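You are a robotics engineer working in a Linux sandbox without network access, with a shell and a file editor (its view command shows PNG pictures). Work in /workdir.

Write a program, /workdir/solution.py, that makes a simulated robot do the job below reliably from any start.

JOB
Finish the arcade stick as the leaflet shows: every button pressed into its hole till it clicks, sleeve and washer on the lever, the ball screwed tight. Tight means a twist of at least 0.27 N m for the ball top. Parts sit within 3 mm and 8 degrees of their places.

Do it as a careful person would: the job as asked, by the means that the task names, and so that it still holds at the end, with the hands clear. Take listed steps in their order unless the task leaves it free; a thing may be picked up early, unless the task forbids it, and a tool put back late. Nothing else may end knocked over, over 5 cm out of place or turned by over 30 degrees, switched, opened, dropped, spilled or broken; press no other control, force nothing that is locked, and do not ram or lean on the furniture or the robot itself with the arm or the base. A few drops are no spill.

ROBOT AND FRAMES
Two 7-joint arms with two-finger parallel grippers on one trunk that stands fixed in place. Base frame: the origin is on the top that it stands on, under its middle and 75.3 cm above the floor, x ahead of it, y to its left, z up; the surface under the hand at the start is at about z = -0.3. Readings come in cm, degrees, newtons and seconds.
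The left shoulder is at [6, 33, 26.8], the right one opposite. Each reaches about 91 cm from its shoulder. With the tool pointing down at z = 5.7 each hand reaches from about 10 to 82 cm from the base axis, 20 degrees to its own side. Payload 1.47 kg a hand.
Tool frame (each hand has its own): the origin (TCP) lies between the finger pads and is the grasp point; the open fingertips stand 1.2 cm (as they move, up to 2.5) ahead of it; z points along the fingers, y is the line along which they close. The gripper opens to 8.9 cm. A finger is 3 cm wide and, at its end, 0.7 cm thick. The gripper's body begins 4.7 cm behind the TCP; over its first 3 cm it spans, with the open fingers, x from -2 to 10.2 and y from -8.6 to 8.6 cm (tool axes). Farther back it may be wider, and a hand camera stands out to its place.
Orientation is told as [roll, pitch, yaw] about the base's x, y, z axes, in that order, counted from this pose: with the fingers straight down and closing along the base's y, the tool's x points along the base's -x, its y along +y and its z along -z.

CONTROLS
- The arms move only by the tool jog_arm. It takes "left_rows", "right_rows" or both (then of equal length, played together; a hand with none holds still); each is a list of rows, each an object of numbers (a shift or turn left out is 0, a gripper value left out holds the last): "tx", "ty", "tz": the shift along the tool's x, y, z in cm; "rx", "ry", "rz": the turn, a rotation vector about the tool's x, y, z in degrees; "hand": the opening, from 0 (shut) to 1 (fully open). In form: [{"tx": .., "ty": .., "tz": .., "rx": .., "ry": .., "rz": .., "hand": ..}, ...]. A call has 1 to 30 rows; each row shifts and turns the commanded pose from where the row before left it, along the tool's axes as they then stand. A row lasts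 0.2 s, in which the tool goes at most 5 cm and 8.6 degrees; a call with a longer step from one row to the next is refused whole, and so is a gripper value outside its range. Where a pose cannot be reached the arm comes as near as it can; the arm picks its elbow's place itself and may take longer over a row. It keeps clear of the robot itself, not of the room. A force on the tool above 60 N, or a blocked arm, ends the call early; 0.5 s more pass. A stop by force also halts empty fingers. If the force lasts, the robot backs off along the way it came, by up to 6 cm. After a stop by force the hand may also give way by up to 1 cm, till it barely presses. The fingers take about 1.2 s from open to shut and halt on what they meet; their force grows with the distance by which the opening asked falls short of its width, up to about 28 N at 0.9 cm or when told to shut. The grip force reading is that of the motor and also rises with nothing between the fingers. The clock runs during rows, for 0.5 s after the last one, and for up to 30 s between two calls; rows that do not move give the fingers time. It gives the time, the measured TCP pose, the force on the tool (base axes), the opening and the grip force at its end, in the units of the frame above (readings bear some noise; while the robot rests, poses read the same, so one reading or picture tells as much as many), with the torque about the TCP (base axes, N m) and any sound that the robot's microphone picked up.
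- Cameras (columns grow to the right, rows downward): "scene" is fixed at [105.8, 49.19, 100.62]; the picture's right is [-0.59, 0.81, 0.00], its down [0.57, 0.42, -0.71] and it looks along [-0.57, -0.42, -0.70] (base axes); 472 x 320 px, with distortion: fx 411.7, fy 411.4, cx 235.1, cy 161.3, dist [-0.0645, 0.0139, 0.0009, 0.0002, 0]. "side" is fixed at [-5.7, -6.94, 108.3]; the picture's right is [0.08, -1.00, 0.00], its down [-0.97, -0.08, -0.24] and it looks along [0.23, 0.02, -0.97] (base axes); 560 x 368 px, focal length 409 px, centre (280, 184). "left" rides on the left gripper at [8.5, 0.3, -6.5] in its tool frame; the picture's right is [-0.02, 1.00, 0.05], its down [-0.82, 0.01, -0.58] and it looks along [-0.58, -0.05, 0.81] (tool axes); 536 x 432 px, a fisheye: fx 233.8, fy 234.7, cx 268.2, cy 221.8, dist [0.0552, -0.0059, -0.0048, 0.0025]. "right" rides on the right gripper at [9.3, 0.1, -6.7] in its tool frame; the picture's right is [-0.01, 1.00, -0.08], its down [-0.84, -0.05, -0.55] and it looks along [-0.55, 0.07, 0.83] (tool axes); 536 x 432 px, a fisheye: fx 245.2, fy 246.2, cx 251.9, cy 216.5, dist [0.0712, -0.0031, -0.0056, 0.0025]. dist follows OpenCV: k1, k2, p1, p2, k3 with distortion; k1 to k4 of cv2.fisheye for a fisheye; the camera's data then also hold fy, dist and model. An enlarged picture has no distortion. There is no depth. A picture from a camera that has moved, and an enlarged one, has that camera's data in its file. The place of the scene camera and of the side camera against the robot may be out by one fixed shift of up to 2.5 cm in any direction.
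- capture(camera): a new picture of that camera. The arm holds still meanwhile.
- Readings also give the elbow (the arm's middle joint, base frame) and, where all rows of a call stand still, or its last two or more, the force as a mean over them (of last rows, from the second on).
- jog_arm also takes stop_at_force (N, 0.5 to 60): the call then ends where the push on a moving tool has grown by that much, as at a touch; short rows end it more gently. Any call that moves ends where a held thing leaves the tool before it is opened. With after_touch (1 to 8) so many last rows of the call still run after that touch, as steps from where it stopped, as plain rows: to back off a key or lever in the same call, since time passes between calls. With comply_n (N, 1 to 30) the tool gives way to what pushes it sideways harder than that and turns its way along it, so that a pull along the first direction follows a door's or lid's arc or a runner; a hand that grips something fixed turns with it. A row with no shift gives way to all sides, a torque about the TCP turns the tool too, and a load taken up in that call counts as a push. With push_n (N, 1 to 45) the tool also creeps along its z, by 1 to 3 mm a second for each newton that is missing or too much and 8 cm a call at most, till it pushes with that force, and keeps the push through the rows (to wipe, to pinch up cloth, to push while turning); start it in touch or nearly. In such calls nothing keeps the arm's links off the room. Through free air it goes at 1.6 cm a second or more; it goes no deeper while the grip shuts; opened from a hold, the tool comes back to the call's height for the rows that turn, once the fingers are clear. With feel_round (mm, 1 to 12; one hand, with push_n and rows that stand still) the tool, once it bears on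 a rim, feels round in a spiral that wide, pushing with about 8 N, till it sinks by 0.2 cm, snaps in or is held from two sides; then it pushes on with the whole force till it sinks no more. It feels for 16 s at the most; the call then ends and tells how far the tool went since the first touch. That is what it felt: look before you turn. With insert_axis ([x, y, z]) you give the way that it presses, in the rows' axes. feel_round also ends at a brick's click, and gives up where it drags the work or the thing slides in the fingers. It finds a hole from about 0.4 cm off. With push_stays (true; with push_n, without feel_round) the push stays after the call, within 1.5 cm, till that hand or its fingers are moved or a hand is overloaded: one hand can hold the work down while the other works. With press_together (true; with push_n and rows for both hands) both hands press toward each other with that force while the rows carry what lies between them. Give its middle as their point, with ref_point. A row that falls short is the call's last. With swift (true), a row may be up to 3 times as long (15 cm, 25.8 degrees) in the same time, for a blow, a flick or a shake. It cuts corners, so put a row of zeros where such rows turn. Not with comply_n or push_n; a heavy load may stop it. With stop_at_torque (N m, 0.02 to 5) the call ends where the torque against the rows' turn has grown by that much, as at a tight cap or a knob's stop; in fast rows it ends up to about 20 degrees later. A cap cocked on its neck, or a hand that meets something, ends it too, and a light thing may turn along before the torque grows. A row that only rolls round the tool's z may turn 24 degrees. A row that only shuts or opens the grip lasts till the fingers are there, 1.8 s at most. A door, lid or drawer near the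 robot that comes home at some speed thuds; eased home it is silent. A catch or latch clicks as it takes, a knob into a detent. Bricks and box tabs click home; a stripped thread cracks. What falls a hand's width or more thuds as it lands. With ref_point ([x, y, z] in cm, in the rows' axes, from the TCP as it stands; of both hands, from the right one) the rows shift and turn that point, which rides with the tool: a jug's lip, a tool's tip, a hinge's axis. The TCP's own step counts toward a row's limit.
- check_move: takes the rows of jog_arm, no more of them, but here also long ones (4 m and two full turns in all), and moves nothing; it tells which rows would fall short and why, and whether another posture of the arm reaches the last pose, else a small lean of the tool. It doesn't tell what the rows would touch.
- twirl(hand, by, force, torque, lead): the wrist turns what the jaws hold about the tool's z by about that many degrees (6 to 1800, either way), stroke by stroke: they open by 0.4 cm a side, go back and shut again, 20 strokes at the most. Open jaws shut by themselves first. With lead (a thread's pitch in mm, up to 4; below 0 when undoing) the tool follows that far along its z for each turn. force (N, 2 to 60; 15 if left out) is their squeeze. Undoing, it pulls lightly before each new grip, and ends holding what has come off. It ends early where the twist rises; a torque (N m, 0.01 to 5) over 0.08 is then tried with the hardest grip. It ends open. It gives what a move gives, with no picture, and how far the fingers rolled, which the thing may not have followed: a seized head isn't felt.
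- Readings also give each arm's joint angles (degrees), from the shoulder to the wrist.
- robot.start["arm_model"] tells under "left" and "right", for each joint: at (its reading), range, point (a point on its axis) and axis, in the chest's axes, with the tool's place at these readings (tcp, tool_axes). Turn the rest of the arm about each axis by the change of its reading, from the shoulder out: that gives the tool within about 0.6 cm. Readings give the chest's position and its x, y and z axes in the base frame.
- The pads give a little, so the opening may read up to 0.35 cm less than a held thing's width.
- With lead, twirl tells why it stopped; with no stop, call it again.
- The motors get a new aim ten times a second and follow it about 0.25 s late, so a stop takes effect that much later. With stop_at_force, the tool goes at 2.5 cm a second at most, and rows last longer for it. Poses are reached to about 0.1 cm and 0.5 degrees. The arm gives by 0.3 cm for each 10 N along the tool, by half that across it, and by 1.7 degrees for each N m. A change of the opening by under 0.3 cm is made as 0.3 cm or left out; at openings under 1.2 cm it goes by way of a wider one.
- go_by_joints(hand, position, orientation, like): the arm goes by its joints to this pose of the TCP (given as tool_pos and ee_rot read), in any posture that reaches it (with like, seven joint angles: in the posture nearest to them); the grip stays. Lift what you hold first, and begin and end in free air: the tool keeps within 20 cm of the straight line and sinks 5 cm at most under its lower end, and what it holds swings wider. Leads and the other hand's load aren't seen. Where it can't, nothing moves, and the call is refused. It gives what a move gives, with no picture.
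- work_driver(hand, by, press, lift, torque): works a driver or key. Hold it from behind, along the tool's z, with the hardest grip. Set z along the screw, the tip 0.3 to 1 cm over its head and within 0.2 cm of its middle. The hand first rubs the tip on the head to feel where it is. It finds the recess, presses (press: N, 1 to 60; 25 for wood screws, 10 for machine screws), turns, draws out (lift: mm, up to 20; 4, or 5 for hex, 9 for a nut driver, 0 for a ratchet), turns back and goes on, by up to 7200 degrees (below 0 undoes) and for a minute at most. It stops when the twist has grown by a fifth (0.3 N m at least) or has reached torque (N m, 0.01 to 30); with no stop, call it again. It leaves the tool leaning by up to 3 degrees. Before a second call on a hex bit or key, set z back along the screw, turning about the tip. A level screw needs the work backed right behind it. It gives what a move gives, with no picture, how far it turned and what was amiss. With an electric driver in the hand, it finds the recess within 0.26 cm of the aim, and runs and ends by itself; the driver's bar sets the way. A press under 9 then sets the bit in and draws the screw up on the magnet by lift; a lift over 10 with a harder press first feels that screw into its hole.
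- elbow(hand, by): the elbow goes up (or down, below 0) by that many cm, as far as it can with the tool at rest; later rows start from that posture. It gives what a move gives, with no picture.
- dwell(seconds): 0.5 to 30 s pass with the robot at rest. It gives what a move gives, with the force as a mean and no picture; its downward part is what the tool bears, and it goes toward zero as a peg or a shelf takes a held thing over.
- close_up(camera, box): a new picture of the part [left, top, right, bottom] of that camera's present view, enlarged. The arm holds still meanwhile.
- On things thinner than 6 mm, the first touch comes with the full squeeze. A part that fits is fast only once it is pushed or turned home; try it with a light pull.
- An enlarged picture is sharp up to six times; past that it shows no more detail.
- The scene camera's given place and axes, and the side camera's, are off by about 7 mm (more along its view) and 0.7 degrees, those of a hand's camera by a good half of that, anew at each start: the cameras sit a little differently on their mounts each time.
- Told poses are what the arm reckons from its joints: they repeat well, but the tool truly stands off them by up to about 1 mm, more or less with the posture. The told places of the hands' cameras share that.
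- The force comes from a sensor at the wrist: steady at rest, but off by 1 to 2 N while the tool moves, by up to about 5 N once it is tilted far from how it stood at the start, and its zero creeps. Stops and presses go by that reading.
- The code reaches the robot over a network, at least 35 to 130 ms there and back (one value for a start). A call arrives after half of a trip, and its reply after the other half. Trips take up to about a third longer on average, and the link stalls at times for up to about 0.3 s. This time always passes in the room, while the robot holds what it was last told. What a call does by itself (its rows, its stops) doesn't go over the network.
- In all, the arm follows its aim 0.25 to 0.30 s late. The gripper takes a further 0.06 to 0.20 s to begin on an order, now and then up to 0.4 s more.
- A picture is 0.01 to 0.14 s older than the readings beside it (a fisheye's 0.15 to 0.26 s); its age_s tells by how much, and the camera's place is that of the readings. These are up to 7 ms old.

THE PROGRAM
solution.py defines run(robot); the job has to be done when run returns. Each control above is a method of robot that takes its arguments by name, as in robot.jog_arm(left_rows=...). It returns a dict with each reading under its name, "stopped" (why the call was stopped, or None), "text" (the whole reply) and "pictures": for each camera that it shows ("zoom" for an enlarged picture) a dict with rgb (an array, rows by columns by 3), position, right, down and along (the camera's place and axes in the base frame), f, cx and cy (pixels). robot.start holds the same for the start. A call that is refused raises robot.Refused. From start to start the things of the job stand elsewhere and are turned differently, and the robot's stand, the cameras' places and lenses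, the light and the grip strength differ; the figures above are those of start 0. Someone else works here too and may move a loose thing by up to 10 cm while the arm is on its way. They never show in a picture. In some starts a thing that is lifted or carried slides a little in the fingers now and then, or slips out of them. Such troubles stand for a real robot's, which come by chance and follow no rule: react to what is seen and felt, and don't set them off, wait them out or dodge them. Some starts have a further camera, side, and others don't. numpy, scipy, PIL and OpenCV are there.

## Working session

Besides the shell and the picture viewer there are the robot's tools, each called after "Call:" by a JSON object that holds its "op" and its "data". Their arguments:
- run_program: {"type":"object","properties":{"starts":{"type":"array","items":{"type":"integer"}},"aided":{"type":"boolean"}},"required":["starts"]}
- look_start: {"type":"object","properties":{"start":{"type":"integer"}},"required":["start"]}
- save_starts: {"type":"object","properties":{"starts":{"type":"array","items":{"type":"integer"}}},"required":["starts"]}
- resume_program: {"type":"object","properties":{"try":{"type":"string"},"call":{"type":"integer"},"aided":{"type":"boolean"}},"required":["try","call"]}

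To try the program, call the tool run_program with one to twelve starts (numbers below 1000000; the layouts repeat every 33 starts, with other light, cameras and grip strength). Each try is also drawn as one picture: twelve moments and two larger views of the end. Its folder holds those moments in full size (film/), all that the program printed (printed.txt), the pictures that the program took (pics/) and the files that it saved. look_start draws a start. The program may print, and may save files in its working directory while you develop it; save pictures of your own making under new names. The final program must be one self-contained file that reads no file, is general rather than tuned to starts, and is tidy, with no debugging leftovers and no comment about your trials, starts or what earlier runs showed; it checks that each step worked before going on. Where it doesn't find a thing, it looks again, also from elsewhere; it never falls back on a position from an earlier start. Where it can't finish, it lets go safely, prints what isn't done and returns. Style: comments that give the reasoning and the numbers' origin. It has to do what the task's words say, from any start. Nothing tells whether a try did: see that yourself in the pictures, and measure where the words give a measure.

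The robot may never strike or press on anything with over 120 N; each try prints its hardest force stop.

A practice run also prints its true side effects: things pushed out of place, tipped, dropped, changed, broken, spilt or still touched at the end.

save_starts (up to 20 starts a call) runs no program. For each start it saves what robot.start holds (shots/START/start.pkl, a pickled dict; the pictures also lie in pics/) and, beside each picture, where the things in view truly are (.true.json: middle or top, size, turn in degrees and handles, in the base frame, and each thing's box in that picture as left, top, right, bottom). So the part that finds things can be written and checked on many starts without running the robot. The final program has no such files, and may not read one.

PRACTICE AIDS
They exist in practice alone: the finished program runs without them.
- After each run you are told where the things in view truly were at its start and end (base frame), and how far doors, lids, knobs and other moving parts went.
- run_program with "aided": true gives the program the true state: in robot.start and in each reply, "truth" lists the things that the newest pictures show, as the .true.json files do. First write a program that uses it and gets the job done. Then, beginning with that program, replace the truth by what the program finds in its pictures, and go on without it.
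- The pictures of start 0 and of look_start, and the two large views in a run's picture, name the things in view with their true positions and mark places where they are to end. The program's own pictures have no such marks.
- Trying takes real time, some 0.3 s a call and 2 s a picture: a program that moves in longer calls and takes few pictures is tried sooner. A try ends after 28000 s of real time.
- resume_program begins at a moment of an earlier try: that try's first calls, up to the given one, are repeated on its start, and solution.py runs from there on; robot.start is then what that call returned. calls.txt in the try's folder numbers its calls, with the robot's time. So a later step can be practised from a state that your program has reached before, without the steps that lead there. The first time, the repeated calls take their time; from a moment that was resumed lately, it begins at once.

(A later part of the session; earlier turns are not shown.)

Call:
{"op": "run_program", "data": {"starts": [71000,71007,71014,71021,71028,71035,71042,71049,71056,71063,71070,71077]}}

```text
start 71000: the program ran to its end; ended at 1031 s after 668 calls; force stops 0; side effects: none; picture: runs/036_start71000/film.png
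truly, at the start (base frame, cm): arcade stick case middle [44.9, -2.5, 4.3], turned 76.0 degrees; shaft sleeve middle [34.7, 11.7, 1.7], turned -177.0 degrees; dust washer middle [40.9, 22.9, 1.8], turned -90.0 degrees; large red pushbutton middle [61.8, 0.7, 1.8], turned -21.0 degrees; large yellow pushbutton middle [39.9, -32.3, 1.8], turned -152.0 degrees; large green pushbutton middle [21.9, -29.1, 0.9], turned -157.0 degrees; large blue pushbutton middle [52.6, 17.8, 1.8], turned 84.0 degrees; large blue pushbutton middle [50.5, -26.0, 1.8], turned 89.0 degrees; large red pushbutton middle [64.5, -12.3, 0.9], turned -68.0 degrees; large yellow pushbutton middle [40.8, 37.0, 0.9], turned 2.0 degrees; large green pushbutton middle [48.2, -19.2, 1.8], turned -167.0 degrees; small white pushbutton middle [56.5, 19.7, 1.8], turned -135.0 degrees; small orange pushbutton middle [32.0, -1.2, 1.8], turned 149.0 degrees; small orange pushbutton middle [47.0, 35.2, 0.9], turned 22.0 degrees; small white pushbutton middle [44.5, -37.9, 0.9], turned -103.0 degrees; ball top middle [41.9, 15.8, 2.1], turned -63.0 degrees
truly, at the end (base frame, cm): arcade stick case middle [44.5, -2.9, 4.3], turned 75.0 degrees; shaft sleeve middle [43.8, -10.7, 6.0], turned 162.0 degrees; dust washer middle [43.8, -10.8, 5.0], turned -52.0 degrees; large red pushbutton middle [48.0, -1.7, 4.4], turned 5.0 degrees; large yellow pushbutton middle [44.5, -0.8, 4.4], turned -119.0 degrees; large green pushbutton middle [50.4, 4.9, 4.4], turned -159.0 degrees; large blue pushbutton middle [46.8, 5.8, 4.4], turned 77.0 degrees; large blue pushbutton middle [48.4, -5.3, 4.4], turned 126.0 degrees; large red pushbutton middle [44.9, -4.4, 4.4], turned 0.0 degrees; large yellow pushbutton middle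 [48.9, 1.7, 4.4], turned -9.0 degrees; large green pushbutton middle [45.4, 2.6, 4.4], turned -178.0 degrees; small white pushbutton middle [41.4, 7.3, 4.4], turned 162.0 degrees; small orange pushbutton middle [39.6, 0.6, 4.4], turned 76.0 degrees; small orange pushbutton middle [40.5, 3.9, 4.4], turned -37.0 degrees; small white pushbutton middle [38.7, -2.7, 4.4], turned 1.0 degrees; ball top middle [43.8, -10.7, 8.7], turned 84.0 degrees
The arcade stick is finished.

start 71007: the program ran to its end; ended at 1182 s after 709 calls; force stops 0; side effects: none; picture: runs/036_start71007/film.png
truly, at the start (base frame, cm): arcade stick case middle [45.4, 9.6, 3.9], turned 98.0 degrees; shaft sleeve middle [32.8, 1.1, -0.2], turned -79.0 degrees; dust washer middle [34.6, 29.4, 1.4], turned 77.0 degrees; large red pushbutton middle [50.8, 35.8, 1.4], turned -180.0 degrees; large yellow pushbutton middle [43.8, 30.6, 1.4], turned -61.0 degrees; large green pushbutton middle [66.9, 18.7, 0.5], turned -22.0 degrees; large blue pushbutton middle [61.8, -0.5, 1.4], turned 55.0 degrees; large blue pushbutton middle [34.5, -23.9, 0.5], turned 177.0 degrees; large red pushbutton middle [50.5, 45.2, 0.5], turned 145.0 degrees; large yellow pushbutton middle [66.4, -6.6, 1.4], turned 18.0 degrees; large green pushbutton middle [50.9, -11.2, 1.4], turned -77.0 degrees; small white pushbutton middle [46.5, -22.5, 1.4], turned -29.0 degrees; small orange pushbutton middle [52.2, 25.8, 1.4], turned -104.0 degrees; small orange pushbutton middle [57.5, -20.9, 1.4], turned 2.0 degrees; small white pushbutton middle [63.0, 9.8, 1.4], turned -142.0 degrees; ball top middle [26.9, 34.3, 0.8], turned 11.0 degrees
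truly, at the end (base frame, cm): arcade stick case middle [45.1, 9.7, 3.9], turned 97.0 degrees; shaft sleeve middle [47.3, 2.2, 5.6], turned 67.0 degrees; dust washer middle [47.4, 2.1, 4.6], turned 117.0 degrees; large red pushbutton middle [47.9, 12.1, 4.0], turned 160.0 degrees; large yellow pushbutton middle [47.5, 15.5, 4.0], turned -31.0 degrees; large green pushbutton middle [43.9, 15.1, 4.0], turned -18.0 degrees; large blue pushbutton middle [44.0, 18.6, 4.0], turned 84.0 degrees; large blue pushbutton middle [49.6, 8.9, 4.0], turned 67.0 degrees; large red pushbutton middle [46.0, 8.4, 4.0], turned 154.0 degrees; large yellow pushbutton middle [44.3, 11.6, 4.0], turned 40.0 degrees; large green pushbutton middle [47.6, 19.0, 4.0], turned -59.0 degrees; small white pushbutton middle [39.6, 7.7, 4.0], turned 79.0 degrees; small orange pushbutton middle [39.2, 11.0, 4.0], turned -93.0 degrees; small orange pushbutton middle [38.8, 14.5, 4.0], turned -19.0 degrees; small white pushbutton middle [38.4, 17.9, 4.0], turned -102.0 degrees; ball top middle [47.3, 2.2, 8.2], turned -20.0 degrees
The arcade stick is finished.

start 71014: the program ran to its end; ended at 1037 s after 635 calls; force stops 0; side effects: none; picture: runs/036_start71014/film.png
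truly, at the start (base frame, cm): arcade stick case middle [51.7, 25.2, 4.2], turned 122.0 degrees; shaft sleeve middle [45.5, 10.7, 1.4], turned -45.0 degrees; dust washer middle [30.6, 40.4, 1.5], turned 103.0 degrees; large red pushbutton middle [55.1, -9.3, 1.6], turned -139.0 degrees; large yellow pushbutton middle [45.1, 46.8, 1.6], turned -18.0 degrees; large green pushbutton middle [60.5, 36.1, 1.6], turned -146.0 degrees; large blue pushbutton middle [52.9, 43.8, 1.6], turned -147.0 degrees; large blue pushbutton middle [69.6, 3.1, 1.6], turned -17.0 degrees; large red pushbutton middle [54.7, -2.4, 1.6], turned -28.0 degrees; large yellow pushbutton middle [48.3, 61.6, 1.6], turned -114.0 degrees; large green pushbutton middle [62.7, 8.2, 1.6], turned -51.0 degrees; small white pushbutton middle [51.4, 1.6, 1.6], turned -165.0 degrees; small orange pushbutton middle [39.2, 41.9, 1.6], turned -141.0 degrees; small orange pushbutton middle [60.8, 46.6, 0.6], turned -37.0 degrees; small white pushbutton middle [70.5, -1.6, 1.6], turned 55.0 degrees; ball top middle [53.9, 58.1, 0.9], turned 46.0 degrees
truly, at the end (base frame, cm): arcade stick case middle [51.5, 25.1, 4.2], turned 122.0 degrees; shaft sleeve middle [57.0, 18.9, 6.0], turned -95.0 degrees; dust washer middle [57.1, 18.8, 4.9], turned 122.0 degrees; large red pushbutton middle [52.9, 24.3, 4.3], turned -19.0 degrees; large yellow pushbutton middle [51.3, 31.8, 4.3], turned -29.0 degrees; large green pushbutton middle [48.0, 29.7, 4.3], turned -140.0 degrees; large blue pushbutton middle [46.6, 33.2, 4.3], turned -120.0 degrees; large blue pushbutton middle [56.2, 26.3, 4.3], turned -21.0 degrees; large red pushbutton middle [53.2, 28.6, 4.3], turned -61.0 degrees; large yellow pushbutton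 middle [49.9, 26.6, 4.3], turned 117.0 degrees; large green pushbutton middle [49.9, 35.2, 4.3], turned -80.0 degrees; small white pushbutton middle [47.2, 20.8, 4.3], turned -128.0 degrees; small orange pushbutton middle [43.4, 26.9, 4.3], turned 120.0 degrees; small orange pushbutton middle [45.3, 23.8, 4.3], turned 34.0 degrees; small white pushbutton middle [41.5, 30.1, 4.3], turned 101.0 degrees; ball top middle [57.0, 18.9, 8.8], turned 89.0 degrees
The arcade stick is finished.

start 71021: the program ran to its end; ended at 1025 s after 616 calls; force stops 0; side effects: none; picture: runs/036_start71021/film.png
truly, at the start (base frame, cm): arcade stick case middle [60.2, 14.8, 4.5], turned 100.0 degrees; shaft sleeve middle [49.7, 32.7, 1.9], turned 32.0 degrees; dust washer middle [46.4, 33.8, 2.0], turned -65.0 degrees; large red pushbutton middle [69.5, -19.2, 1.2], turned 63.0 degrees; large yellow pushbutton middle [50.2, -15.2, 1.3], turned -71.0 degrees; large green pushbutton middle [46.5, 17.9, 2.1], turned 14.0 degrees; large blue pushbutton middle [72.9, -7.7, 2.1], turned -1.0 degrees; large blue pushbutton middle [57.2, 39.4, 2.1], turned 96.0 degrees; large red pushbutton middle [61.7, -8.0, 2.1], turned 17.0 degrees; large yellow pushbutton middle [70.6, 40.8, 2.1], turned -147.0 degrees; large green pushbutton middle [73.4, 24.2, 2.1], turned 61.0 degrees; small white pushbutton middle [57.7, 29.5, 2.1], turned -97.0 degrees; small orange pushbutton middle [81.1, -17.0, 1.2], turned -78.0 degrees; small orange pushbutton middle [55.5, 43.2, 2.1], turned 26.0 degrees; small white pushbutton middle [52.0, -19.0, 1.1], turned 104.0 degrees; ball top middle [35.9, 45.6, 1.5], turned -41.0 degrees
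truly, at the end (base frame, cm): arcade stick case middle [60.1, 14.9, 4.5], turned 99.0 degrees; shaft sleeve middle [62.6, 7.6, 6.2], turned 165.0 degrees; dust washer middle [62.6, 7.6, 5.2], turned -13.0 degrees; large red pushbutton middle [62.7, 17.4, 4.6], turned 140.0 degrees; large yellow pushbutton middle [59.2, 16.8, 4.6], turned -142.0 degrees; large green pushbutton middle [62.1, 24.2, 4.6], turned 53.0 degrees; large blue pushbutton middle [64.5, 14.3, 4.6], turned -22.0 degrees; large blue pushbutton middle [58.6, 23.6, 4.6], turned 103.0 degrees; large red pushbutton middle [61.0, 13.7, 4.6], turned 100.0 degrees; large yellow pushbutton middle [62.2, 20.8, 4.6], turned 170.0 degrees; large green pushbutton middle [58.6, 20.2, 4.6], turned 19.0 degrees; small white pushbutton middle [53.1, 22.7, 4.6], turned -53.0 degrees; small orange pushbutton middle [54.2, 16.0, 4.6], turned -42.0 degrees; small orange pushbutton middle [53.7, 19.3, 4.6], turned 40.0 degrees; small white pushbutton middle [54.8, 12.7, 4.6], turned 89.0 degrees; ball top middle [62.6, 7.6, 8.8], turned 55.0 degrees
The arcade stick is finished.

start 71028: the simulator could not run this start; take another

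start 71035: the program ran to its end; ended at 1210 s after 696 calls; force stops 0; side effects: none; picture: runs/036_start71035/film.png
truly, at the start (base frame, cm): arcade stick case middle [50.8, 2.0, 4.3], turned 87.0 degrees; shaft sleeve middle [50.4, 24.7, 1.7], turned -5.0 degrees; dust washer middle [46.3, 23.8, 1.8], turned 94.0 degrees; large red pushbutton middle [43.0, -32.8, 0.9], turned 27.0 degrees; large yellow pushbutton middle [57.0, -26.4, 1.9], turned 125.0 degrees; large green pushbutton middle [52.9, -18.8, 1.9], turned 115.0 degrees; large blue pushbutton middle [57.7, 19.4, 1.9], turned 48.0 degrees; large blue pushbutton middle [42.3, -21.9, 1.9], turned -67.0 degrees; large red pushbutton middle [56.1, 32.8, 1.9], turned 68.0 degrees; large yellow pushbutton middle [67.6, 30.0, 1.9], turned -172.0 degrees; large green pushbutton middle [33.5, -27.0, 0.9], turned 114.0 degrees; small white pushbutton middle [63.7, 22.6, 1.9], turned 169.0 degrees; small orange pushbutton middle [75.0, -8.2, 0.9], turned 155.0 degrees; small orange pushbutton middle [46.4, 37.1, 0.9], turned -19.0 degrees; small white pushbutton middle [39.8, -16.4, 1.9], turned 40.0 degrees; ball top middle [39.9, 36.2, 1.2], turned -80.0 degrees
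truly, at the end (base frame, cm): arcade stick case middle [50.9, 1.9, 4.3], turned 87.0 degrees; shaft sleeve middle [51.9, -5.8, 6.0], turned -35.0 degrees; dust washer middle [51.9, -5.9, 5.0], turned 144.0 degrees; large red pushbutton middle [54.1, 3.9, 4.4], turned 149.0 degrees; large yellow pushbutton middle [54.2, 7.3, 4.4], turned -75.0 degrees; large green pushbutton middle [50.6, 7.5, 4.4], turned 117.0 degrees; large blue pushbutton middle [51.3, 10.9, 4.4], turned 48.0 degrees; large blue pushbutton middle [55.2, 0.4, 4.4], turned -44.0 degrees; large red pushbutton middle [51.6, 0.6, 4.4], turned 87.0 degrees; large yellow pushbutton middle [50.4, 4.0, 4.4], turned 158.0 degrees; large green pushbutton middle [55.0, 10.7, 4.4], turned 70.0 degrees; small white pushbutton middle [45.2, 0.9, 4.4], turned -168.0 degrees; small orange pushbutton middle [45.6, 7.7, 4.4], turned 73.0 degrees; small orange pushbutton middle [45.4, 4.3, 4.4], turned -89.0 degrees; small white pushbutton middle [45.7, 11.2, 4.4], turned 150.0 degrees; ball top middle [51.9, -5.8, 8.7], turned -77.0 degrees
The arcade stick is finished.

start 71042: the program ran to its end; ended at 985 s after 626 calls; force stops 0; side effects: none; picture: runs/036_start71042/film.png
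truly, at the start (base frame, cm): arcade stick case middle [41.5, -19.4, 4.6], turned 61.0 degrees; shaft sleeve middle [30.1, -13.6, 2.0], turned -108.0 degrees; dust washer middle [47.6, 2.8, 2.1], turned -141.0 degrees; large red pushbutton middle [29.4, -50.0, 2.1], turned -165.0 degrees; large yellow pushbutton middle [7.7, -44.9, 1.2], turned 168.0 degrees; large green pushbutton middle [49.8, -31.4, 2.1], turned -24.0 degrees; large blue pushbutton middle [60.5, -4.4, 2.1], turned 17.0 degrees; large blue pushbutton middle [33.0, -37.7, 2.1], turned -3.0 degrees; large red pushbutton middle [64.1, -21.8, 1.2], turned 162.0 degrees; large yellow pushbutton middle [56.6, -7.5, 2.1], turned 160.0 degrees; large green pushbutton middle [27.4, -53.4, 1.2], turned -156.0 degrees; small white pushbutton middle [67.4, -7.3, 2.1], turned -81.0 degrees; small orange pushbutton middle [26.6, -17.6, 2.1], turned 44.0 degrees; small orange pushbutton middle [50.6, -5.1, 2.1], turned -90.0 degrees; small white pushbutton middle [19.8, -28.7, 2.1], turned 0.0 degrees; ball top middle [52.2, 1.7, 2.4], turned -145.0 degrees
truly, at the end (base frame, cm): arcade stick case middle [41.5, -19.4, 4.6], turned 61.0 degrees; shaft sleeve middle [38.9, -26.8, 6.3], turned 16.0 degrees; dust washer middle [39.0, -26.7, 5.3], turned -75.0 degrees; large red pushbutton middle [41.6, -20.9, 4.7], turned -105.0 degrees; large yellow pushbutton middle [47.0, -16.0, 4.7], turned 110.0 degrees; large green pushbutton middle [43.8, -14.3, 4.7], turned -111.0 degrees; large blue pushbutton middle [44.8, -22.7, 4.7], turned 0.0 degrees; large blue pushbutton middle [46.0, -11.5, 4.7], turned 48.0 degrees; large red pushbutton middle [45.3, -19.1, 4.7], turned -139.0 degrees; large yellow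 pushbutton middle [42.1, -17.3, 4.7], turned 170.0 degrees; large green pushbutton middle [49.2, -13.3, 4.7], turned -77.0 degrees; small white pushbutton middle [36.0, -17.8, 4.7], turned -20.0 degrees; small orange pushbutton middle [37.6, -14.8, 4.7], turned -28.0 degrees; small orange pushbutton middle [39.3, -11.8, 4.7], turned -58.0 degrees; small white pushbutton middle [41.0, -8.7, 4.7], turned -83.0 degrees; ball top middle [38.9, -26.8, 9.0], turned -99.0 degrees
The arcade stick is finished.

start 71049: the program ran to its end; ended at 1120 s after 667 calls; force stops 0; side effects: none; picture: runs/036_start71049/film.png
truly, at the start (base frame, cm): arcade stick case middle [32.8, -3.1, 4.6], turned -78.0 degrees; shaft sleeve middle [23.4, -34.8, 1.8], turned 27.0 degrees; dust washer middle [44.5, -24.7, 1.9], turned -92.0 degrees; large red pushbutton middle [50.5, 29.8, 1.0], turned 127.0 degrees; large yellow pushbutton middle [30.4, -20.2, 2.0], turned 62.0 degrees; large green pushbutton middle [13.0, -11.1, 1.0], turned 99.0 degrees; large blue pushbutton middle [44.7, -16.7, 2.0], turned -43.0 degrees; large blue pushbutton middle [46.3, 36.3, 1.0], turned -44.0 degrees; large red pushbutton middle [34.6, -35.6, 2.0], turned -144.0 degrees; large yellow pushbutton middle [13.5, -22.2, 1.0], turned -4.0 degrees; large green pushbutton middle [41.7, 23.5, 2.0], turned 140.0 degrees; small white pushbutton middle [19.5, 28.1, 2.0], turned -47.0 degrees; small orange pushbutton middle [33.0, -23.5, 2.0], turned 57.0 degrees; small orange pushbutton middle [51.7, -36.2, 1.0], turned 12.0 degrees; small white pushbutton middle [24.7, 23.0, 2.0], turned -45.0 degrees; ball top middle [33.0, 21.3, 2.3], turned 146.0 degrees
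truly, at the end (base frame, cm): arcade stick case middle [32.6, -2.9, 4.6], turned -78.0 degrees; shaft sleeve middle [29.6, 4.7, 6.3], turned -63.0 degrees; dust washer middle [29.6, 4.7, 5.3], turned -71.0 degrees; large red pushbutton middle [29.9, -5.7, 4.6], turned 45.0 degrees; large yellow pushbutton middle [30.7, -9.2, 4.6], turned 42.0 degrees; large green pushbutton middle [34.4, -8.4, 4.6], turned 120.0 degrees; large blue pushbutton middle [27.9, -2.5, 4.6], turned 18.0 degrees; large blue pushbutton middle [34.6, -12.0, 4.6], turned -32.0 degrees; large red pushbutton middle [31.6, -1.7, 4.6], turned -111.0 degrees; large yellow pushbutton middle [33.6, -4.9, 4.6], turned 47.0 degrees; large green pushbutton middle [30.9, -12.8, 4.6], turned 99.0 degrees; small white pushbutton middle [38.1, -0.3, 4.6], turned 160.0 degrees; small orange pushbutton middle [39.6, -7.3, 4.6], turned -29.0 degrees; small orange pushbutton middle [38.8, -3.8, 4.6], turned 34.0 degrees; small white pushbutton middle [40.3, -10.8, 4.6], turned -23.0 degrees; ball top middle [29.6, 4.7, 9.1], turned 162.0 degrees
The arcade stick is finished.

start 71056: the program ran to its end; ended at 1197 s after 738 calls; force stops 0; side effects: none; picture: runs/036_start71056/film.png
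truly, at the start (base frame, cm): arcade stick case middle [55.3, -6.6, 4.0], turned 80.0 degrees; shaft sleeve middle [40.6, 32.8, 0.4], turned 86.0 degrees; dust washer middle [50.9, 17.0, 1.5], turned -95.0 degrees; large red pushbutton middle [33.6, -31.3, 0.6], turned 168.0 degrees; large yellow pushbutton middle [63.9, 16.6, 1.5], turned 28.0 degrees; large green pushbutton middle [44.2, 3.6, 1.5], turned -121.0 degrees; large blue pushbutton middle [68.3, 0.0, 1.5], turned 48.0 degrees; large blue pushbutton middle [66.2, -28.6, 1.5], turned -179.0 degrees; large red pushbutton middle [73.7, -20.1, 0.7], turned 171.0 degrees; large yellow pushbutton middle [56.9, 28.1, 0.6], turned 17.0 degrees; large green pushbutton middle [57.0, -38.3, 1.5], turned 99.0 degrees; small white pushbutton middle [65.0, 6.6, 1.5], turned 21.0 degrees; small orange pushbutton middle [65.8, -43.9, 0.6], turned 38.0 degrees; small orange pushbutton middle [70.0, 27.7, 0.6], turned 29.0 degrees; small white pushbutton middle [65.1, -34.7, 1.5], turned -72.0 degrees; ball top middle [43.2, -36.2, 1.8], turned -146.0 degrees
truly, at the end (base frame, cm): arcade stick case middle [55.3, -6.7, 4.0], turned 80.0 degrees; shaft sleeve middle [55.3, -14.5, 5.7], turned 158.0 degrees; dust washer middle [55.3, -14.4, 4.7], turned -68.0 degrees; large red pushbutton middle [55.9, -8.1, 4.1], turned -159.0 degrees; large yellow pushbutton middle [55.1, -4.6, 4.1], turned 41.0 degrees; large green pushbutton middle [55.8, -1.1, 4.1], turned 128.0 degrees; large blue pushbutton middle [59.5, -8.8, 4.1], turned 48.0 degrees; large blue pushbutton middle [56.9, 2.2, 4.1], turned -138.0 degrees; large red pushbutton middle [58.8, -5.2, 4.1], turned 100.0 degrees; large yellow pushbutton middle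 [59.4, -1.8, 4.1], turned -40.0 degrees; large green pushbutton middle [60.5, 1.6, 4.1], turned 78.0 degrees; small white pushbutton middle [49.6, -7.0, 4.1], turned 129.0 degrees; small orange pushbutton middle [50.8, -0.2, 4.1], turned 69.0 degrees; small orange pushbutton middle [50.2, -3.7, 4.1], turned -8.0 degrees; small white pushbutton middle [51.4, 3.2, 4.1], turned -51.0 degrees; ball top middle [55.3, -14.5, 8.3], turned 38.0 degrees
The arcade stick is finished.

start 71063: the program ran to its end; ended at 992 s after 639 calls; force stops 0; side effects: none; picture: runs/036_start71063/film.png
truly, at the start (base frame, cm): arcade stick case middle [41.9, -20.3, 3.8], turned 131.0 degrees; shaft sleeve middle [69.1, -9.9, 1.2], turned 136.0 degrees; dust washer middle [50.2, 3.5, 1.3], turned 58.0 degrees; large red pushbutton middle [46.8, -49.8, 0.4], turned -48.0 degrees; large yellow pushbutton middle [59.9, 5.3, 1.3], turned -116.0 degrees; large green pushbutton middle [18.1, -44.1, 0.4], turned 83.0 degrees; large blue pushbutton middle [58.6, -25.3, 1.3], turned -5.0 degrees; large blue pushbutton middle [23.0, -37.8, 1.3], turned -165.0 degrees; large red pushbutton middle [48.6, -4.3, 1.3], turned -25.0 degrees; large yellow pushbutton middle [54.2, -2.5, 1.3], turned 151.0 degrees; large green pushbutton middle [26.0, -24.3, 1.3], turned 104.0 degrees; small white pushbutton middle [61.1, -11.4, 1.3], turned 66.0 degrees; small orange pushbutton middle [24.3, -28.8, 1.3], turned 22.0 degrees; small orange pushbutton middle [70.8, -14.6, 0.4], turned -7.0 degrees; small white pushbutton middle [40.2, -49.8, 1.3], turned -165.0 degrees; ball top middle [31.3, -49.6, 1.6], turned 56.0 degrees
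truly, at the end (base frame, cm): arcade stick case middle [41.3, -19.7, 3.8], turned 130.0 degrees; shaft sleeve middle [47.2, -24.8, 5.4], turned 116.0 degrees; dust washer middle [47.2, -24.9, 4.4], turned 75.0 degrees; large red pushbutton middle [42.7, -20.2, 3.9], turned 63.0 degrees; large yellow pushbutton middle [39.5, -18.5, 3.9], turned -125.0 degrees; large green pushbutton middle [38.4, -10.5, 3.9], turned 105.0 degrees; large blue pushbutton middle [35.5, -12.8, 3.9], turned 7.0 degrees; large blue pushbutton middle [45.5, -17.9, 3.9], turned -107.0 degrees; large red pushbutton middle [42.3, -16.2, 3.9], turned -47.0 degrees; large yellow pushbutton middle [40.1, -13.5, 3.9], turned 139.0 degrees; large green pushbutton middle [37.3, -15.8, 3.9], turned 21.0 degrees; small white pushbutton middle [31.2, -16.4, 3.9], turned 134.0 degrees; small orange pushbutton middle [35.6, -21.7, 3.9], turned 6.0 degrees; small orange pushbutton middle [33.4, -19.0, 3.9], turned 0.0 degrees; small white pushbutton middle [37.8, -24.3, 3.9], turned -69.0 degrees; ball top middle [47.1, -24.8, 8.1], turned 58.0 degrees
The arcade stick is finished.

start 71070: the program ran to its end; ended at 1053 s after 652 calls; force stops 0; side effects: none; picture: runs/036_start71070/film.png
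truly, at the start (base frame, cm): arcade stick case middle [52.4, 4.7, 4.5], turned 78.0 degrees; shaft sleeve middle [71.5, 18.8, 1.0], turned 89.0 degrees; dust washer middle [41.6, 27.5, 2.0], turned -97.0 degrees; large red pushbutton middle [46.5, 26.9, 2.1], turned 125.0 degrees; large yellow pushbutton middle [68.5, -13.3, 2.1], turned -171.0 degrees; large green pushbutton middle [66.7, -29.1, 1.1], turned -163.0 degrees; large blue pushbutton middle [63.4, -5.8, 2.1], turned -153.0 degrees; large blue pushbutton middle [51.6, -23.8, 2.1], turned -47.0 degrees; large red pushbutton middle [55.1, 41.9, 1.1], turned -96.0 degrees; large yellow pushbutton middle [39.4, 4.9, 2.1], turned -40.0 degrees; large green pushbutton middle [37.2, -29.3, 1.3], turned -57.0 degrees; small white pushbutton middle [51.1, 27.6, 2.1], turned -128.0 degrees; small orange pushbutton middle [72.7, -20.7, 1.1], turned 9.0 degrees; small orange pushbutton middle [66.4, 24.9, 2.1], turned 138.0 degrees; small white pushbutton middle [55.1, -15.1, 2.1], turned -32.0 degrees; ball top middle [58.6, 30.7, 2.4], turned -165.0 degrees
truly, at the end (base frame, cm): arcade stick case middle [52.4, 4.7, 4.5], turned 77.0 degrees; shaft sleeve middle [52.0, -3.1, 6.2], turned 132.0 degrees; dust washer middle [52.0, -2.9, 5.2], turned -139.0 degrees; large red pushbutton middle [55.9, 6.0, 4.6], turned 125.0 degrees; large yellow pushbutton middle [52.3, 6.8, 4.6], turned 169.0 degrees; large green pushbutton middle [53.1, 10.2, 4.6], turned -173.0 degrees; large blue pushbutton middle [54.4, 13.5, 4.6], turned 158.0 degrees; large blue pushbutton middle [56.4, 2.4, 4.6], turned 41.0 degrees; large red pushbutton middle [52.8, 3.3, 4.6], turned -71.0 degrees; large yellow pushbutton middle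 [56.7, 9.4, 4.6], turned 13.0 degrees; large green pushbutton middle [58.0, 12.7, 4.6], turned -122.0 degrees; small white pushbutton middle [48.9, 14.8, 4.6], turned -97.0 degrees; small orange pushbutton middle [48.2, 11.4, 4.6], turned -65.0 degrees; small orange pushbutton middle [47.4, 8.0, 4.6], turned 45.0 degrees; small white pushbutton middle [46.6, 4.7, 4.6], turned -60.0 degrees; ball top middle [51.9, -3.1, 8.9], turned -135.0 degrees
The arcade stick is finished.

start 71077: the program ran to its end; ended at 1085 s after 657 calls; force stops 0; side effects: none; picture: runs/036_start71077/film.png
truly, at the start (base frame, cm): arcade stick case middle [44.5, 23.4, 4.4], turned 115.0 degrees; shaft sleeve middle [40.5, 7.4, 1.7], turned -106.0 degrees; dust washer middle [24.3, 39.9, 1.8], turned -60.0 degrees; large red pushbutton middle [51.8, -2.9, 1.9], turned -137.0 degrees; large yellow pushbutton middle [49.8, -12.1, 1.3], turned 175.0 degrees; large green pushbutton middle [29.8, 23.9, 1.9], turned -61.0 degrees; large blue pushbutton middle [56.8, 0.9, 1.9], turned 126.0 degrees; large blue pushbutton middle [67.0, -2.3, 0.9], turned 67.0 degrees; large red pushbutton middle [45.9, 47.1, 1.9], turned 147.0 degrees; large yellow pushbutton middle [19.2, 52.6, 1.1], turned 113.0 degrees; large green pushbutton middle [57.7, 12.5, 1.9], turned 70.0 degrees; small white pushbutton middle [52.8, 35.0, 1.9], turned -153.0 degrees; small orange pushbutton middle [30.6, 44.5, 1.9], turned -140.0 degrees; small orange pushbutton middle [66.9, 4.8, 1.9], turned 143.0 degrees; small white pushbutton middle [46.8, 6.2, 1.9], turned 16.0 degrees; ball top middle [40.8, 44.7, 2.2], turned 154.0 degrees
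truly, at the end (base frame, cm): arcade stick case middle [44.5, 23.4, 4.4], turned 115.0 degrees; shaft sleeve middle [49.0, 16.9, 6.1], turned -67.0 degrees; dust washer middle [49.1, 16.8, 5.1], turned -121.0 degrees; large red pushbutton middle [46.5, 26.6, 4.5], turned -169.0 degrees; large yellow pushbutton middle [45.0, 29.8, 4.5], turned 151.0 degrees; large green pushbutton middle [41.7, 28.2, 4.5], turned -112.0 degrees; large blue pushbutton middle [40.7, 31.6, 4.5], turned 155.0 degrees; large blue pushbutton middle [49.2, 24.0, 4.5], turned 108.0 degrees; large red pushbutton middle [45.8, 22.5, 4.5], turned 147.0 degrees; large yellow pushbutton middle [43.1, 25.0, 4.5], turned 111.0 degrees; large green pushbutton middle [44.1, 33.2, 4.5], turned 59.0 degrees; small white pushbutton middle [35.5, 29.2, 4.5], turned -95.0 degrees; small orange pushbutton middle [38.5, 22.8, 4.5], turned -122.0 degrees; small orange pushbutton middle [37.0, 26.0, 4.5], turned 120.0 degrees; small white pushbutton middle [39.9, 19.7, 4.5], turned 116.0 degrees; ball top middle [49.0, 16.8, 8.8], turned -42.0 degrees
The arcade stick is finished.
```

```bash
cd /workdir; md5sum solution.py; ls -d runs/036_*; for d in runs/036_start*; do echo "== $d"; ls $d | tr '\n' ' '; echo; cat $d/printed.txt | head -30; done
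```

```text
f03fecc903065819633cba49a98ea607  solution.py
runs/036_start71000
runs/036_start71007
runs/036_start71014
runs/036_start71021
runs/036_start71035
runs/036_start71042
runs/036_start71049
runs/036_start71056
runs/036_start71063
runs/036_start71070
runs/036_start71077
== runs/036_start71000
calls.txt film film.png pics printed.txt solution.py 
The arcade stick is finished.
== runs/036_start71007
calls.txt film film.png pics printed.txt solution.py 
The arcade stick is finished.
== runs/036_start71014
calls.txt film film.png pics printed.txt solution.py 
The arcade stick is finished.
== runs/036_start71021
calls.txt film film.png pics printed.txt solution.py 
The arcade stick is finished.
== runs/036_start71035
calls.txt film film.png pics printed.txt solution.py 
The arcade stick is finished.
== runs/036_start71042
calls.txt film film.png pics printed.txt solution.py 
The arcade stick is finished.
== runs/036_start71049
calls.txt film film.png pics printed.txt solution.py 
The arcade stick is finished.
== runs/036_start71056
calls.txt film film.png pics printed.txt solution.py 
The arcade stick is finished.
== runs/036_start71063
calls.txt film film.png pics printed.txt solution.py 
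The arcade stick is finished.
== runs/036_start71070
calls.txt film film.png pics printed.txt solution.py 
The arcade stick is finished.
== runs/036_start71077
calls.txt film film.png pics printed.txt solution.py 
The arcade stick is finished.
```

```bash
cd /workdir; head -c 3000 runs/036_start71000/calls.txt; echo; echo ......; tail -c 5000 runs/036_start71000/calls.txt
```

```text
1 0.1 s capture
2 0.2 s capture
3 1.8 s jog_arm
4 3.1 s jog_arm
5 6.7 s go_by_joints
6 7.9 s jog_arm
7 11.9 s go_by_joints
8 13.1 s jog_arm
9 16.4 s go_by_joints
10 18.4 s jog_arm
11 18.4 s capture
12 19.9 s jog_arm
13 19.9 s capture
14 21.3 s jog_arm
15 21.4 s capture
16 24.3 s go_by_joints
17 25.5 s jog_arm
18 26.9 s go_by_joints
19 28.1 s jog_arm
20 28.1 s capture
21 32.7 s go_by_joints
22 34.6 s jog_arm
23 38.6 s go_by_joints
24 39.8 s jog_arm
25 39.9 s capture
26 40.0 s close_up
27 41.4 s jog_arm
28 41.4 s capture
29 41.5 s close_up
30 41.6 s close_up
31 41.7 s close_up
32 41.8 s close_up
33 41.9 s close_up
34 42.0 s close_up
35 42.1 s close_up
36 42.2 s close_up
37 48.8 s go_by_joints
38 49.9 s jog_arm
39 50.0 s capture
40 50.1 s close_up
41 51.5 s jog_arm
42 51.6 s capture
43 51.6 s close_up
44 51.8 s close_up
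45 51.8 s close_up
46 51.9 s close_up
47 52.0 s close_up
48 52.1 s close_up
49 52.2 s close_up
50 52.3 s close_up
51 56.0 s go_by_joints
52 57.1 s jog_arm
53 57.2 s capture
54 57.3 s close_up
55 58.7 s jog_arm
56 58.9 s capture
57 59.0 s close_up
58 59.0 s close_up
59 59.1 s close_up
60 59.2 s close_up
61 59.3 s close_up
62 59.4 s close_up
63 61.9 s go_by_joints
64 63.1 s jog_arm
65 63.2 s capture
66 63.2 s close_up
67 64.7 s jog_arm
68 64.7 s capture
69 64.8 s close_up
70 64.9 s close_up
71 65.0 s close_up
72 65.1 s close_up
73 65.2 s close_up
74 66.7 s go_by_joints
75 67.8 s jog_arm
76 67.9 s capture
77 68.0 s close_up
78 69.4 s jog_arm
79 69.5 s capture
80 69.5 s close_up
81 69.6 s close_up
82 69.7 s close_up
83 69.8 s close_up
84 69.9 s close_up
85 70.0 s close_up
86 72.0 s go_by_joints
87 73.2 s jog_arm
88 76.1 s go_by_joints
89 77.3 s jog_arm
90 77.3 s capture
91 77.4 s close_up
92 78.8 s jog_arm
93 78.9 s capture
94 79.0 s close_up
95 79.1 s close_up
96 79.2 s close_up
97 79.2 s close_up
98 79.3 s close_up
99 79.4 s close_up
100 79.5 s close_up
101 79.6 s close_up
102 79.7 s close_up
103 79.8 s close_up
104 82.7 s go_by_joints
105 84.0 s jog_arm
106 84.2 s capture
107 84.3 s close_up
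108 85.7 s jog_arm
109 85.7 s capture
110 85.8 s close_up
111 85.9 s close_up
112 86.0 s close_up
113 86.1 s close_up
114 86.2 s close_up
115 86.2 s close_up
116 86.3 s close_up
117 86.4 s close_up
118 90.6 s go_by_joints
119 91.8 s jog_arm
120 91.8 s capture
121 91.9 s close_up
122 93.3 s jog_arm
123 93.4 s capture
124 93.5 s close_up
125 93.6 s close_up
126 93.7 s close_up
127 93.8 s close_up
128 93.8 s close_up
129 93.9 s close_up
130 96.0 s go_by_joints
131 97.2 s jog_arm
132 97.3 s capture
133 97.4 s close_up
134 98.8 s jog_arm
135 98.9 s capture
136 99.0 s close_up
137 99.0 s close_up
138 99.1 s close_up
139 99.2 s close_up
140 101.3 s go_by_joints
141 102.4 s jog_arm
142 102.5 s capture
143 102.6 s close_up
144 104.0 s jog_arm
145 104.1 s capture
146 104.2 s close_up
147 104.2 s close_up
148 104.3 s close_up
149 104.4 s close_up
150 104.5 s close_up
151 104.6 s close_up
152 104.7 s close_up
153 136.4 s go_by_joints
154 137.6 s jog_arm
155 1
......
 s jog_arm
429 573.4 s jog_arm
430 575.2 s jog_arm
431 577.2 s go_by_joints
432 579.1 s jog_arm
433 579.2 s close_up
434 579.3 s close_up
435 580.9 s jog_arm
436 585.3 s jog_arm
437 586.5 s jog_arm
438 588.4 s jog_arm
439 588.4 s close_up
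440 588.6 s close_up
441 590.6 s jog_arm
442 591.8 s go_by_joints
443 593.0 s jog_arm
444 594.6 s jog_arm
445 597.3 s jog_arm
446 598.7 s jog_arm
447 599.9 s jog_arm
448 601.0 s jog_arm
449 602.2 s jog_arm
450 603.8 s jog_arm
451 605.6 s jog_arm
452 608.6 s go_by_joints
453 609.8 s jog_arm
454 611.4 s jog_arm
455 614.4 s go_by_joints
456 615.5 s jog_arm
457 615.6 s close_up
458 617.1 s jog_arm
459 620.1 s jog_arm
460 621.5 s jog_arm
461 623.3 s jog_arm
462 625.2 s go_by_joints
463 626.2 s go_by_joints
464 628.2 s jog_arm
465 628.3 s close_up
466 628.4 s close_up
467 630.0 s jog_arm
468 634.4 s jog_arm
469 635.4 s jog_arm
470 637.1 s jog_arm
471 637.2 s close_up
472 637.3 s close_up
473 639.5 s jog_arm
474 640.6 s go_by_joints
475 641.8 s jog_arm
476 643.4 s jog_arm
477 646.3 s jog_arm
478 647.6 s jog_arm
479 648.8 s jog_arm
480 650.0 s jog_arm
481 651.2 s jog_arm
482 652.8 s jog_arm
483 654.6 s jog_arm
484 657.0 s jog_arm
485 658.5 s go_by_joints
486 659.7 s jog_arm
487 659.8 s close_up
488 661.6 s jog_arm
489 664.5 s jog_arm
490 665.9 s jog_arm
491 667.7 s jog_arm
492 669.3 s go_by_joints
493 670.5 s jog_arm
494 670.5 s close_up
495 670.7 s close_up
496 672.2 s jog_arm
497 675.8 s jog_arm
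498 678.9 s jog_arm
499 680.1 s jog_arm
500 681.9 s jog_arm
501 682.0 s close_up
502 682.1 s close_up
503 684.3 s jog_arm
504 685.5 s go_by_joints
505 686.7 s jog_arm
506 688.3 s jog_arm
507 691.0 s jog_arm
508 692.4 s jog_arm
509 693.6 s jog_arm
510 694.8 s jog_arm
511 696.0 s jog_arm
512 697.6 s jog_arm
513 699.4 s jog_arm
514 705.9 s go_by_joints
515 707.0 s jog_arm
516 708.6 s jog_arm
517 712.3 s go_by_joints
518 713.5 s jog_arm
519 713.5 s close_up
520 714.8 s jog_arm
521 717.8 s jog_arm
522 719.2 s jog_arm
523 721.0 s jog_arm
524 723.5 s go_by_joints
525 725.4 s jog_arm
526 725.5 s close_up
527 725.6 s close_up
528 727.2 s jog_arm
529 731.8 s jog_arm
530 733.0 s jog_arm
531 734.8 s jog_arm
532 734.8 s close_up
533 734.9 s close_up
534 737.0 s jog_arm
535 738.1 s go_by_joints
536 739.2 s jog_arm
537 740.8 s jog_arm
538 743.6 s jog_arm
539 745.0 s jog_arm
540 746.1 s jog_arm
541 747.3 s jog_arm
542 748.7 s jog_arm
543 750.5 s jog_arm
544 756.5 s jog_arm
545 758.4 s go_by_joints
546 760.0 s go_by_joints
547 762.0 s jog_arm
548 762.0 s close_up
549 763.4 s jog_arm
550 766.3 s jog_arm
551 767.7 s jog_arm
552 769.5 s jog_arm
553 771.8 s go_by_joints
554 773.8 s go_by_joints
555 775.8 s jog_arm
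556 775.8 s close_up
557 776.0 s close_up
558 777.6 s jog_arm
559 782.2 s jog_arm
560 783.7 s jog_arm
561 785.5 s jog_arm
562 785.5 s close_up
563 785.7 s close_up
564 787.8 s jog_arm
565 788.9 s go_by_joints
566 790.1 s jog_arm
567 791.7 s jog_arm
568 794.4 s jog_arm
569 795.8 s jog_arm
570 797.0 s jog_arm
571 798.1 s jog_arm
572 799.5 s jog_arm
573 801.3 s jog_arm
574 805.4 s go_by_joints
575 806.6 s jog_arm
576 808.1 s jog_arm
577 811.4 s go_by_joints
578 812.6 s jog_arm
579 812.6 s close_up
580 814.0 s jog_arm
581 817.0 s jog_arm
582 818.3 s jog_arm
583 820.1 s jog_arm
584 821.5 s go_by_joints
585 822.5 s go_by_joints
586 823.7 s jog_arm
587 823.8 s close_up
588 823.9 s close_up
589 825.2 s jog_arm
590 831.8 s jog_arm
591 835.4 s jog_arm
592 836.6 s jog_arm
593 838.4 s jog_arm
594 838.4 s close_up
595 838.5 s close_up
596 840.3 s jog_arm
597 843.0 s go_by_joints
598 845.0 s jog_arm
599 845.0 s close_up
600 846.8 s jog_arm
601 849.8 s jog_arm
602 851.7 s jog_arm
603 853.5 s jog_arm
604 855.5 s go_by_joints
605 856.7 s jog_arm
606 856.8 s close_up
607 856.9 s close_up
608 858.8 s jog_arm
609 865.4 s jog_arm
610 867.2 s jog_arm
611 868.2 s jog_arm
612 870.0 s jog_arm
613 870.0 s close_up
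614 870.1 s close_up
615 873.0 s go_by_joints
616 874.9 s jog_arm
617 875.0 s close_up
618 876.2 s jog_arm
619 877.4 s jog_arm
620 880.4 s jog_arm
621 881.8 s jog_arm
622 883.5 s jog_arm
623 885.3 s go_by_joints
624 886.5 s jog_arm
625 886.5 s close_up
626 886.7 s close_up
627 888.2 s jog_arm
628 892.6 s jog_arm
629 900.8 s twirl
630 906.1 s jog_arm
631 914.6 s twirl
632 920.0 s jog_arm
633 928.7 s twirl
634 929.9 s jog_arm
635 931.7 s jog_arm
636 931.8 s close_up
637 931.9 s close_up
638 933.1 s jog_arm
639 937.0 s go_by_joints
640 938.2 s jog_arm
641 938.3 s close_up
642 939.9 s jog_arm
643 940.0 s close_up
644 941.2 s jog_arm
645 944.2 s jog_arm
646 953.2 s twirl
647 958.6 s jog_arm
648 967.4 s twirl
649 972.8 s jog_arm
650 981.5 s twirl
651 983.3 s jog_arm
652 983.4 s close_up
653 983.5 s close_up
654 987.6 s go_by_joints
655 988.8 s jog_arm
656 988.9 s close_up
657 990.5 s jog_arm
658 990.6 s close_up
659 991.8 s jog_arm
660 994.8 s jog_arm
661 1003.5 s twirl
662 1009.0 s jog_arm
663 1024.8 s twirl
664 1026.5 s jog_arm
665 1026.6 s close_up
666 1026.8 s close_up
667 1029.6 s go_by_joints
668 1030.8 s jog_arm
```

View /workdir/runs/036_start71000/film.png

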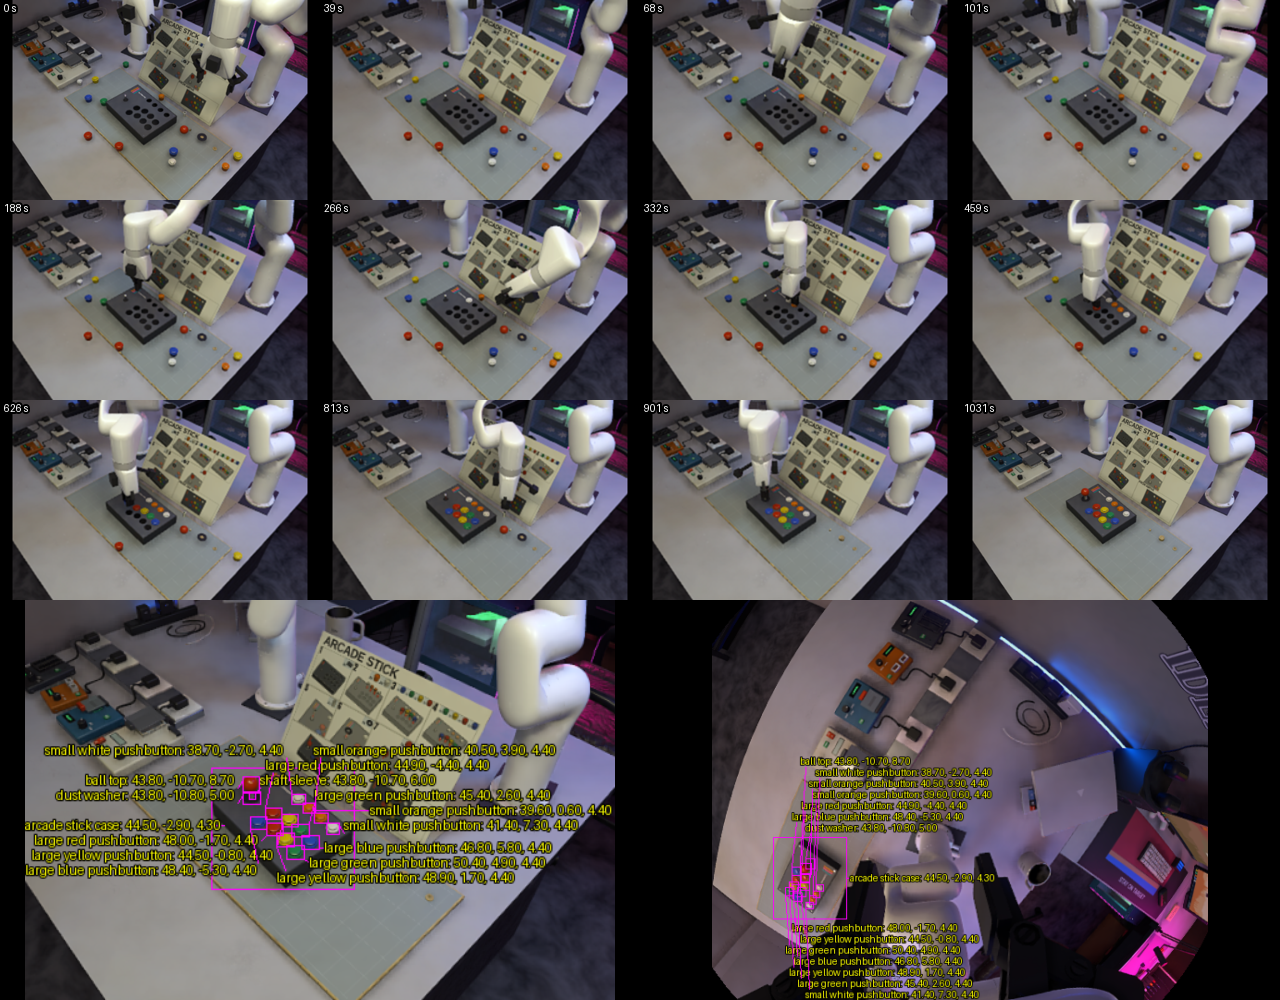

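```bash
cd /workdir; ls runs/036_start71000/film; ls runs/036_start71000/pics | wc -l; ls runs/036_start71000/pics | tail -20; for d in runs/036_start*; do echo "$d calls $(wc -l < $d/calls.txt) twirls $(grep -c twirl $d/calls.txt) last $(tail -1 $d/calls.txt)"; awk '{ $1="";$2="";$3=""; print }' $d/calls.txt | sort | uniq -c | tr '\n' ';'; echo; done
```

```text
00_0s.png
01_39s.png
02_68s.png
03_101s.png
04_188s.png
05_266s.png
06_332s.png
07_459s.png
08_626s.png
09_813s.png
10_901s.png
11_1031s.png
418
687_zoom.json
687_zoom.png
688_zoom.json
688_zoom.png
692_zoom.json
692_zoom.png
694_zoom.json
694_zoom.png
704_zoom.json
704_zoom.png
705_zoom.json
705_zoom.png
708_zoom.json
708_zoom.png
710_zoom.json
710_zoom.png
718_zoom.json
718_zoom.png
719_zoom.json
719_zoom.png
runs/036_start71000 calls 668 twirls 8 last 668 1030.8 s jog_arm
     26    capture;    179    close_up;     94    go_by_joints;    361    jog_arm;      8    twirl;
runs/036_start71007 calls 709 twirls 11 last 709 1182.3 s jog_arm
     31    capture;    186    close_up;      1    dwell;     91    go_by_joints;    389    jog_arm;     11    twirl;
runs/036_start71014 calls 635 twirls 9 last 635 1037.5 s jog_arm
     26    capture;    173    close_up;     94    go_by_joints;    333    jog_arm;      9    twirl;
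runs/036_start71021 calls 616 twirls 8 last 616 1024.8 s jog_arm
     26    capture;    168    close_up;     85    go_by_joints;    329    jog_arm;      8    twirl;
runs/036_start71035 calls 696 twirls 8 last 696 1210.3 s jog_arm
     26    capture;    181    close_up;     88    go_by_joints;    393    jog_arm;      8    twirl;
runs/036_start71042 calls 626 twirls 9 last 626 984.5 s jog_arm
     26    capture;    163    close_up;     83    go_by_joints;    345    jog_arm;      9    twirl;
runs/036_start71049 calls 667 twirls 9 last 667 1119.7 s jog_arm
     26    capture;    167    close_up;     98    go_by_joints;    367    jog_arm;      9    twirl;
runs/036_start71056 calls 738 twirls 10 last 738 1197.4 s jog_arm
     26    capture;    218    close_up;      1    dwell;    104    go_by_joints;    379    jog_arm;     10    twirl;
runs/036_start71063 calls 638 twirls 9 last 638 991.8 s jog_arm
     26    capture;    172    close_up;     75    go_by_joints;    356    jog_arm;      9    twirl;
runs/036_start71070 calls 652 twirls 9 last 652 1052.8 s jog_arm
     26    capture;    167    close_up;     79    go_by_joints;    371    jog_arm;      9    twirl;
runs/036_start71077 calls 657 twirls 8 last 657 1085.4 s jog_arm
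     26    capture;    171    close_up;     86    go_by_joints;    366    jog_arm;      8    twirl;
```

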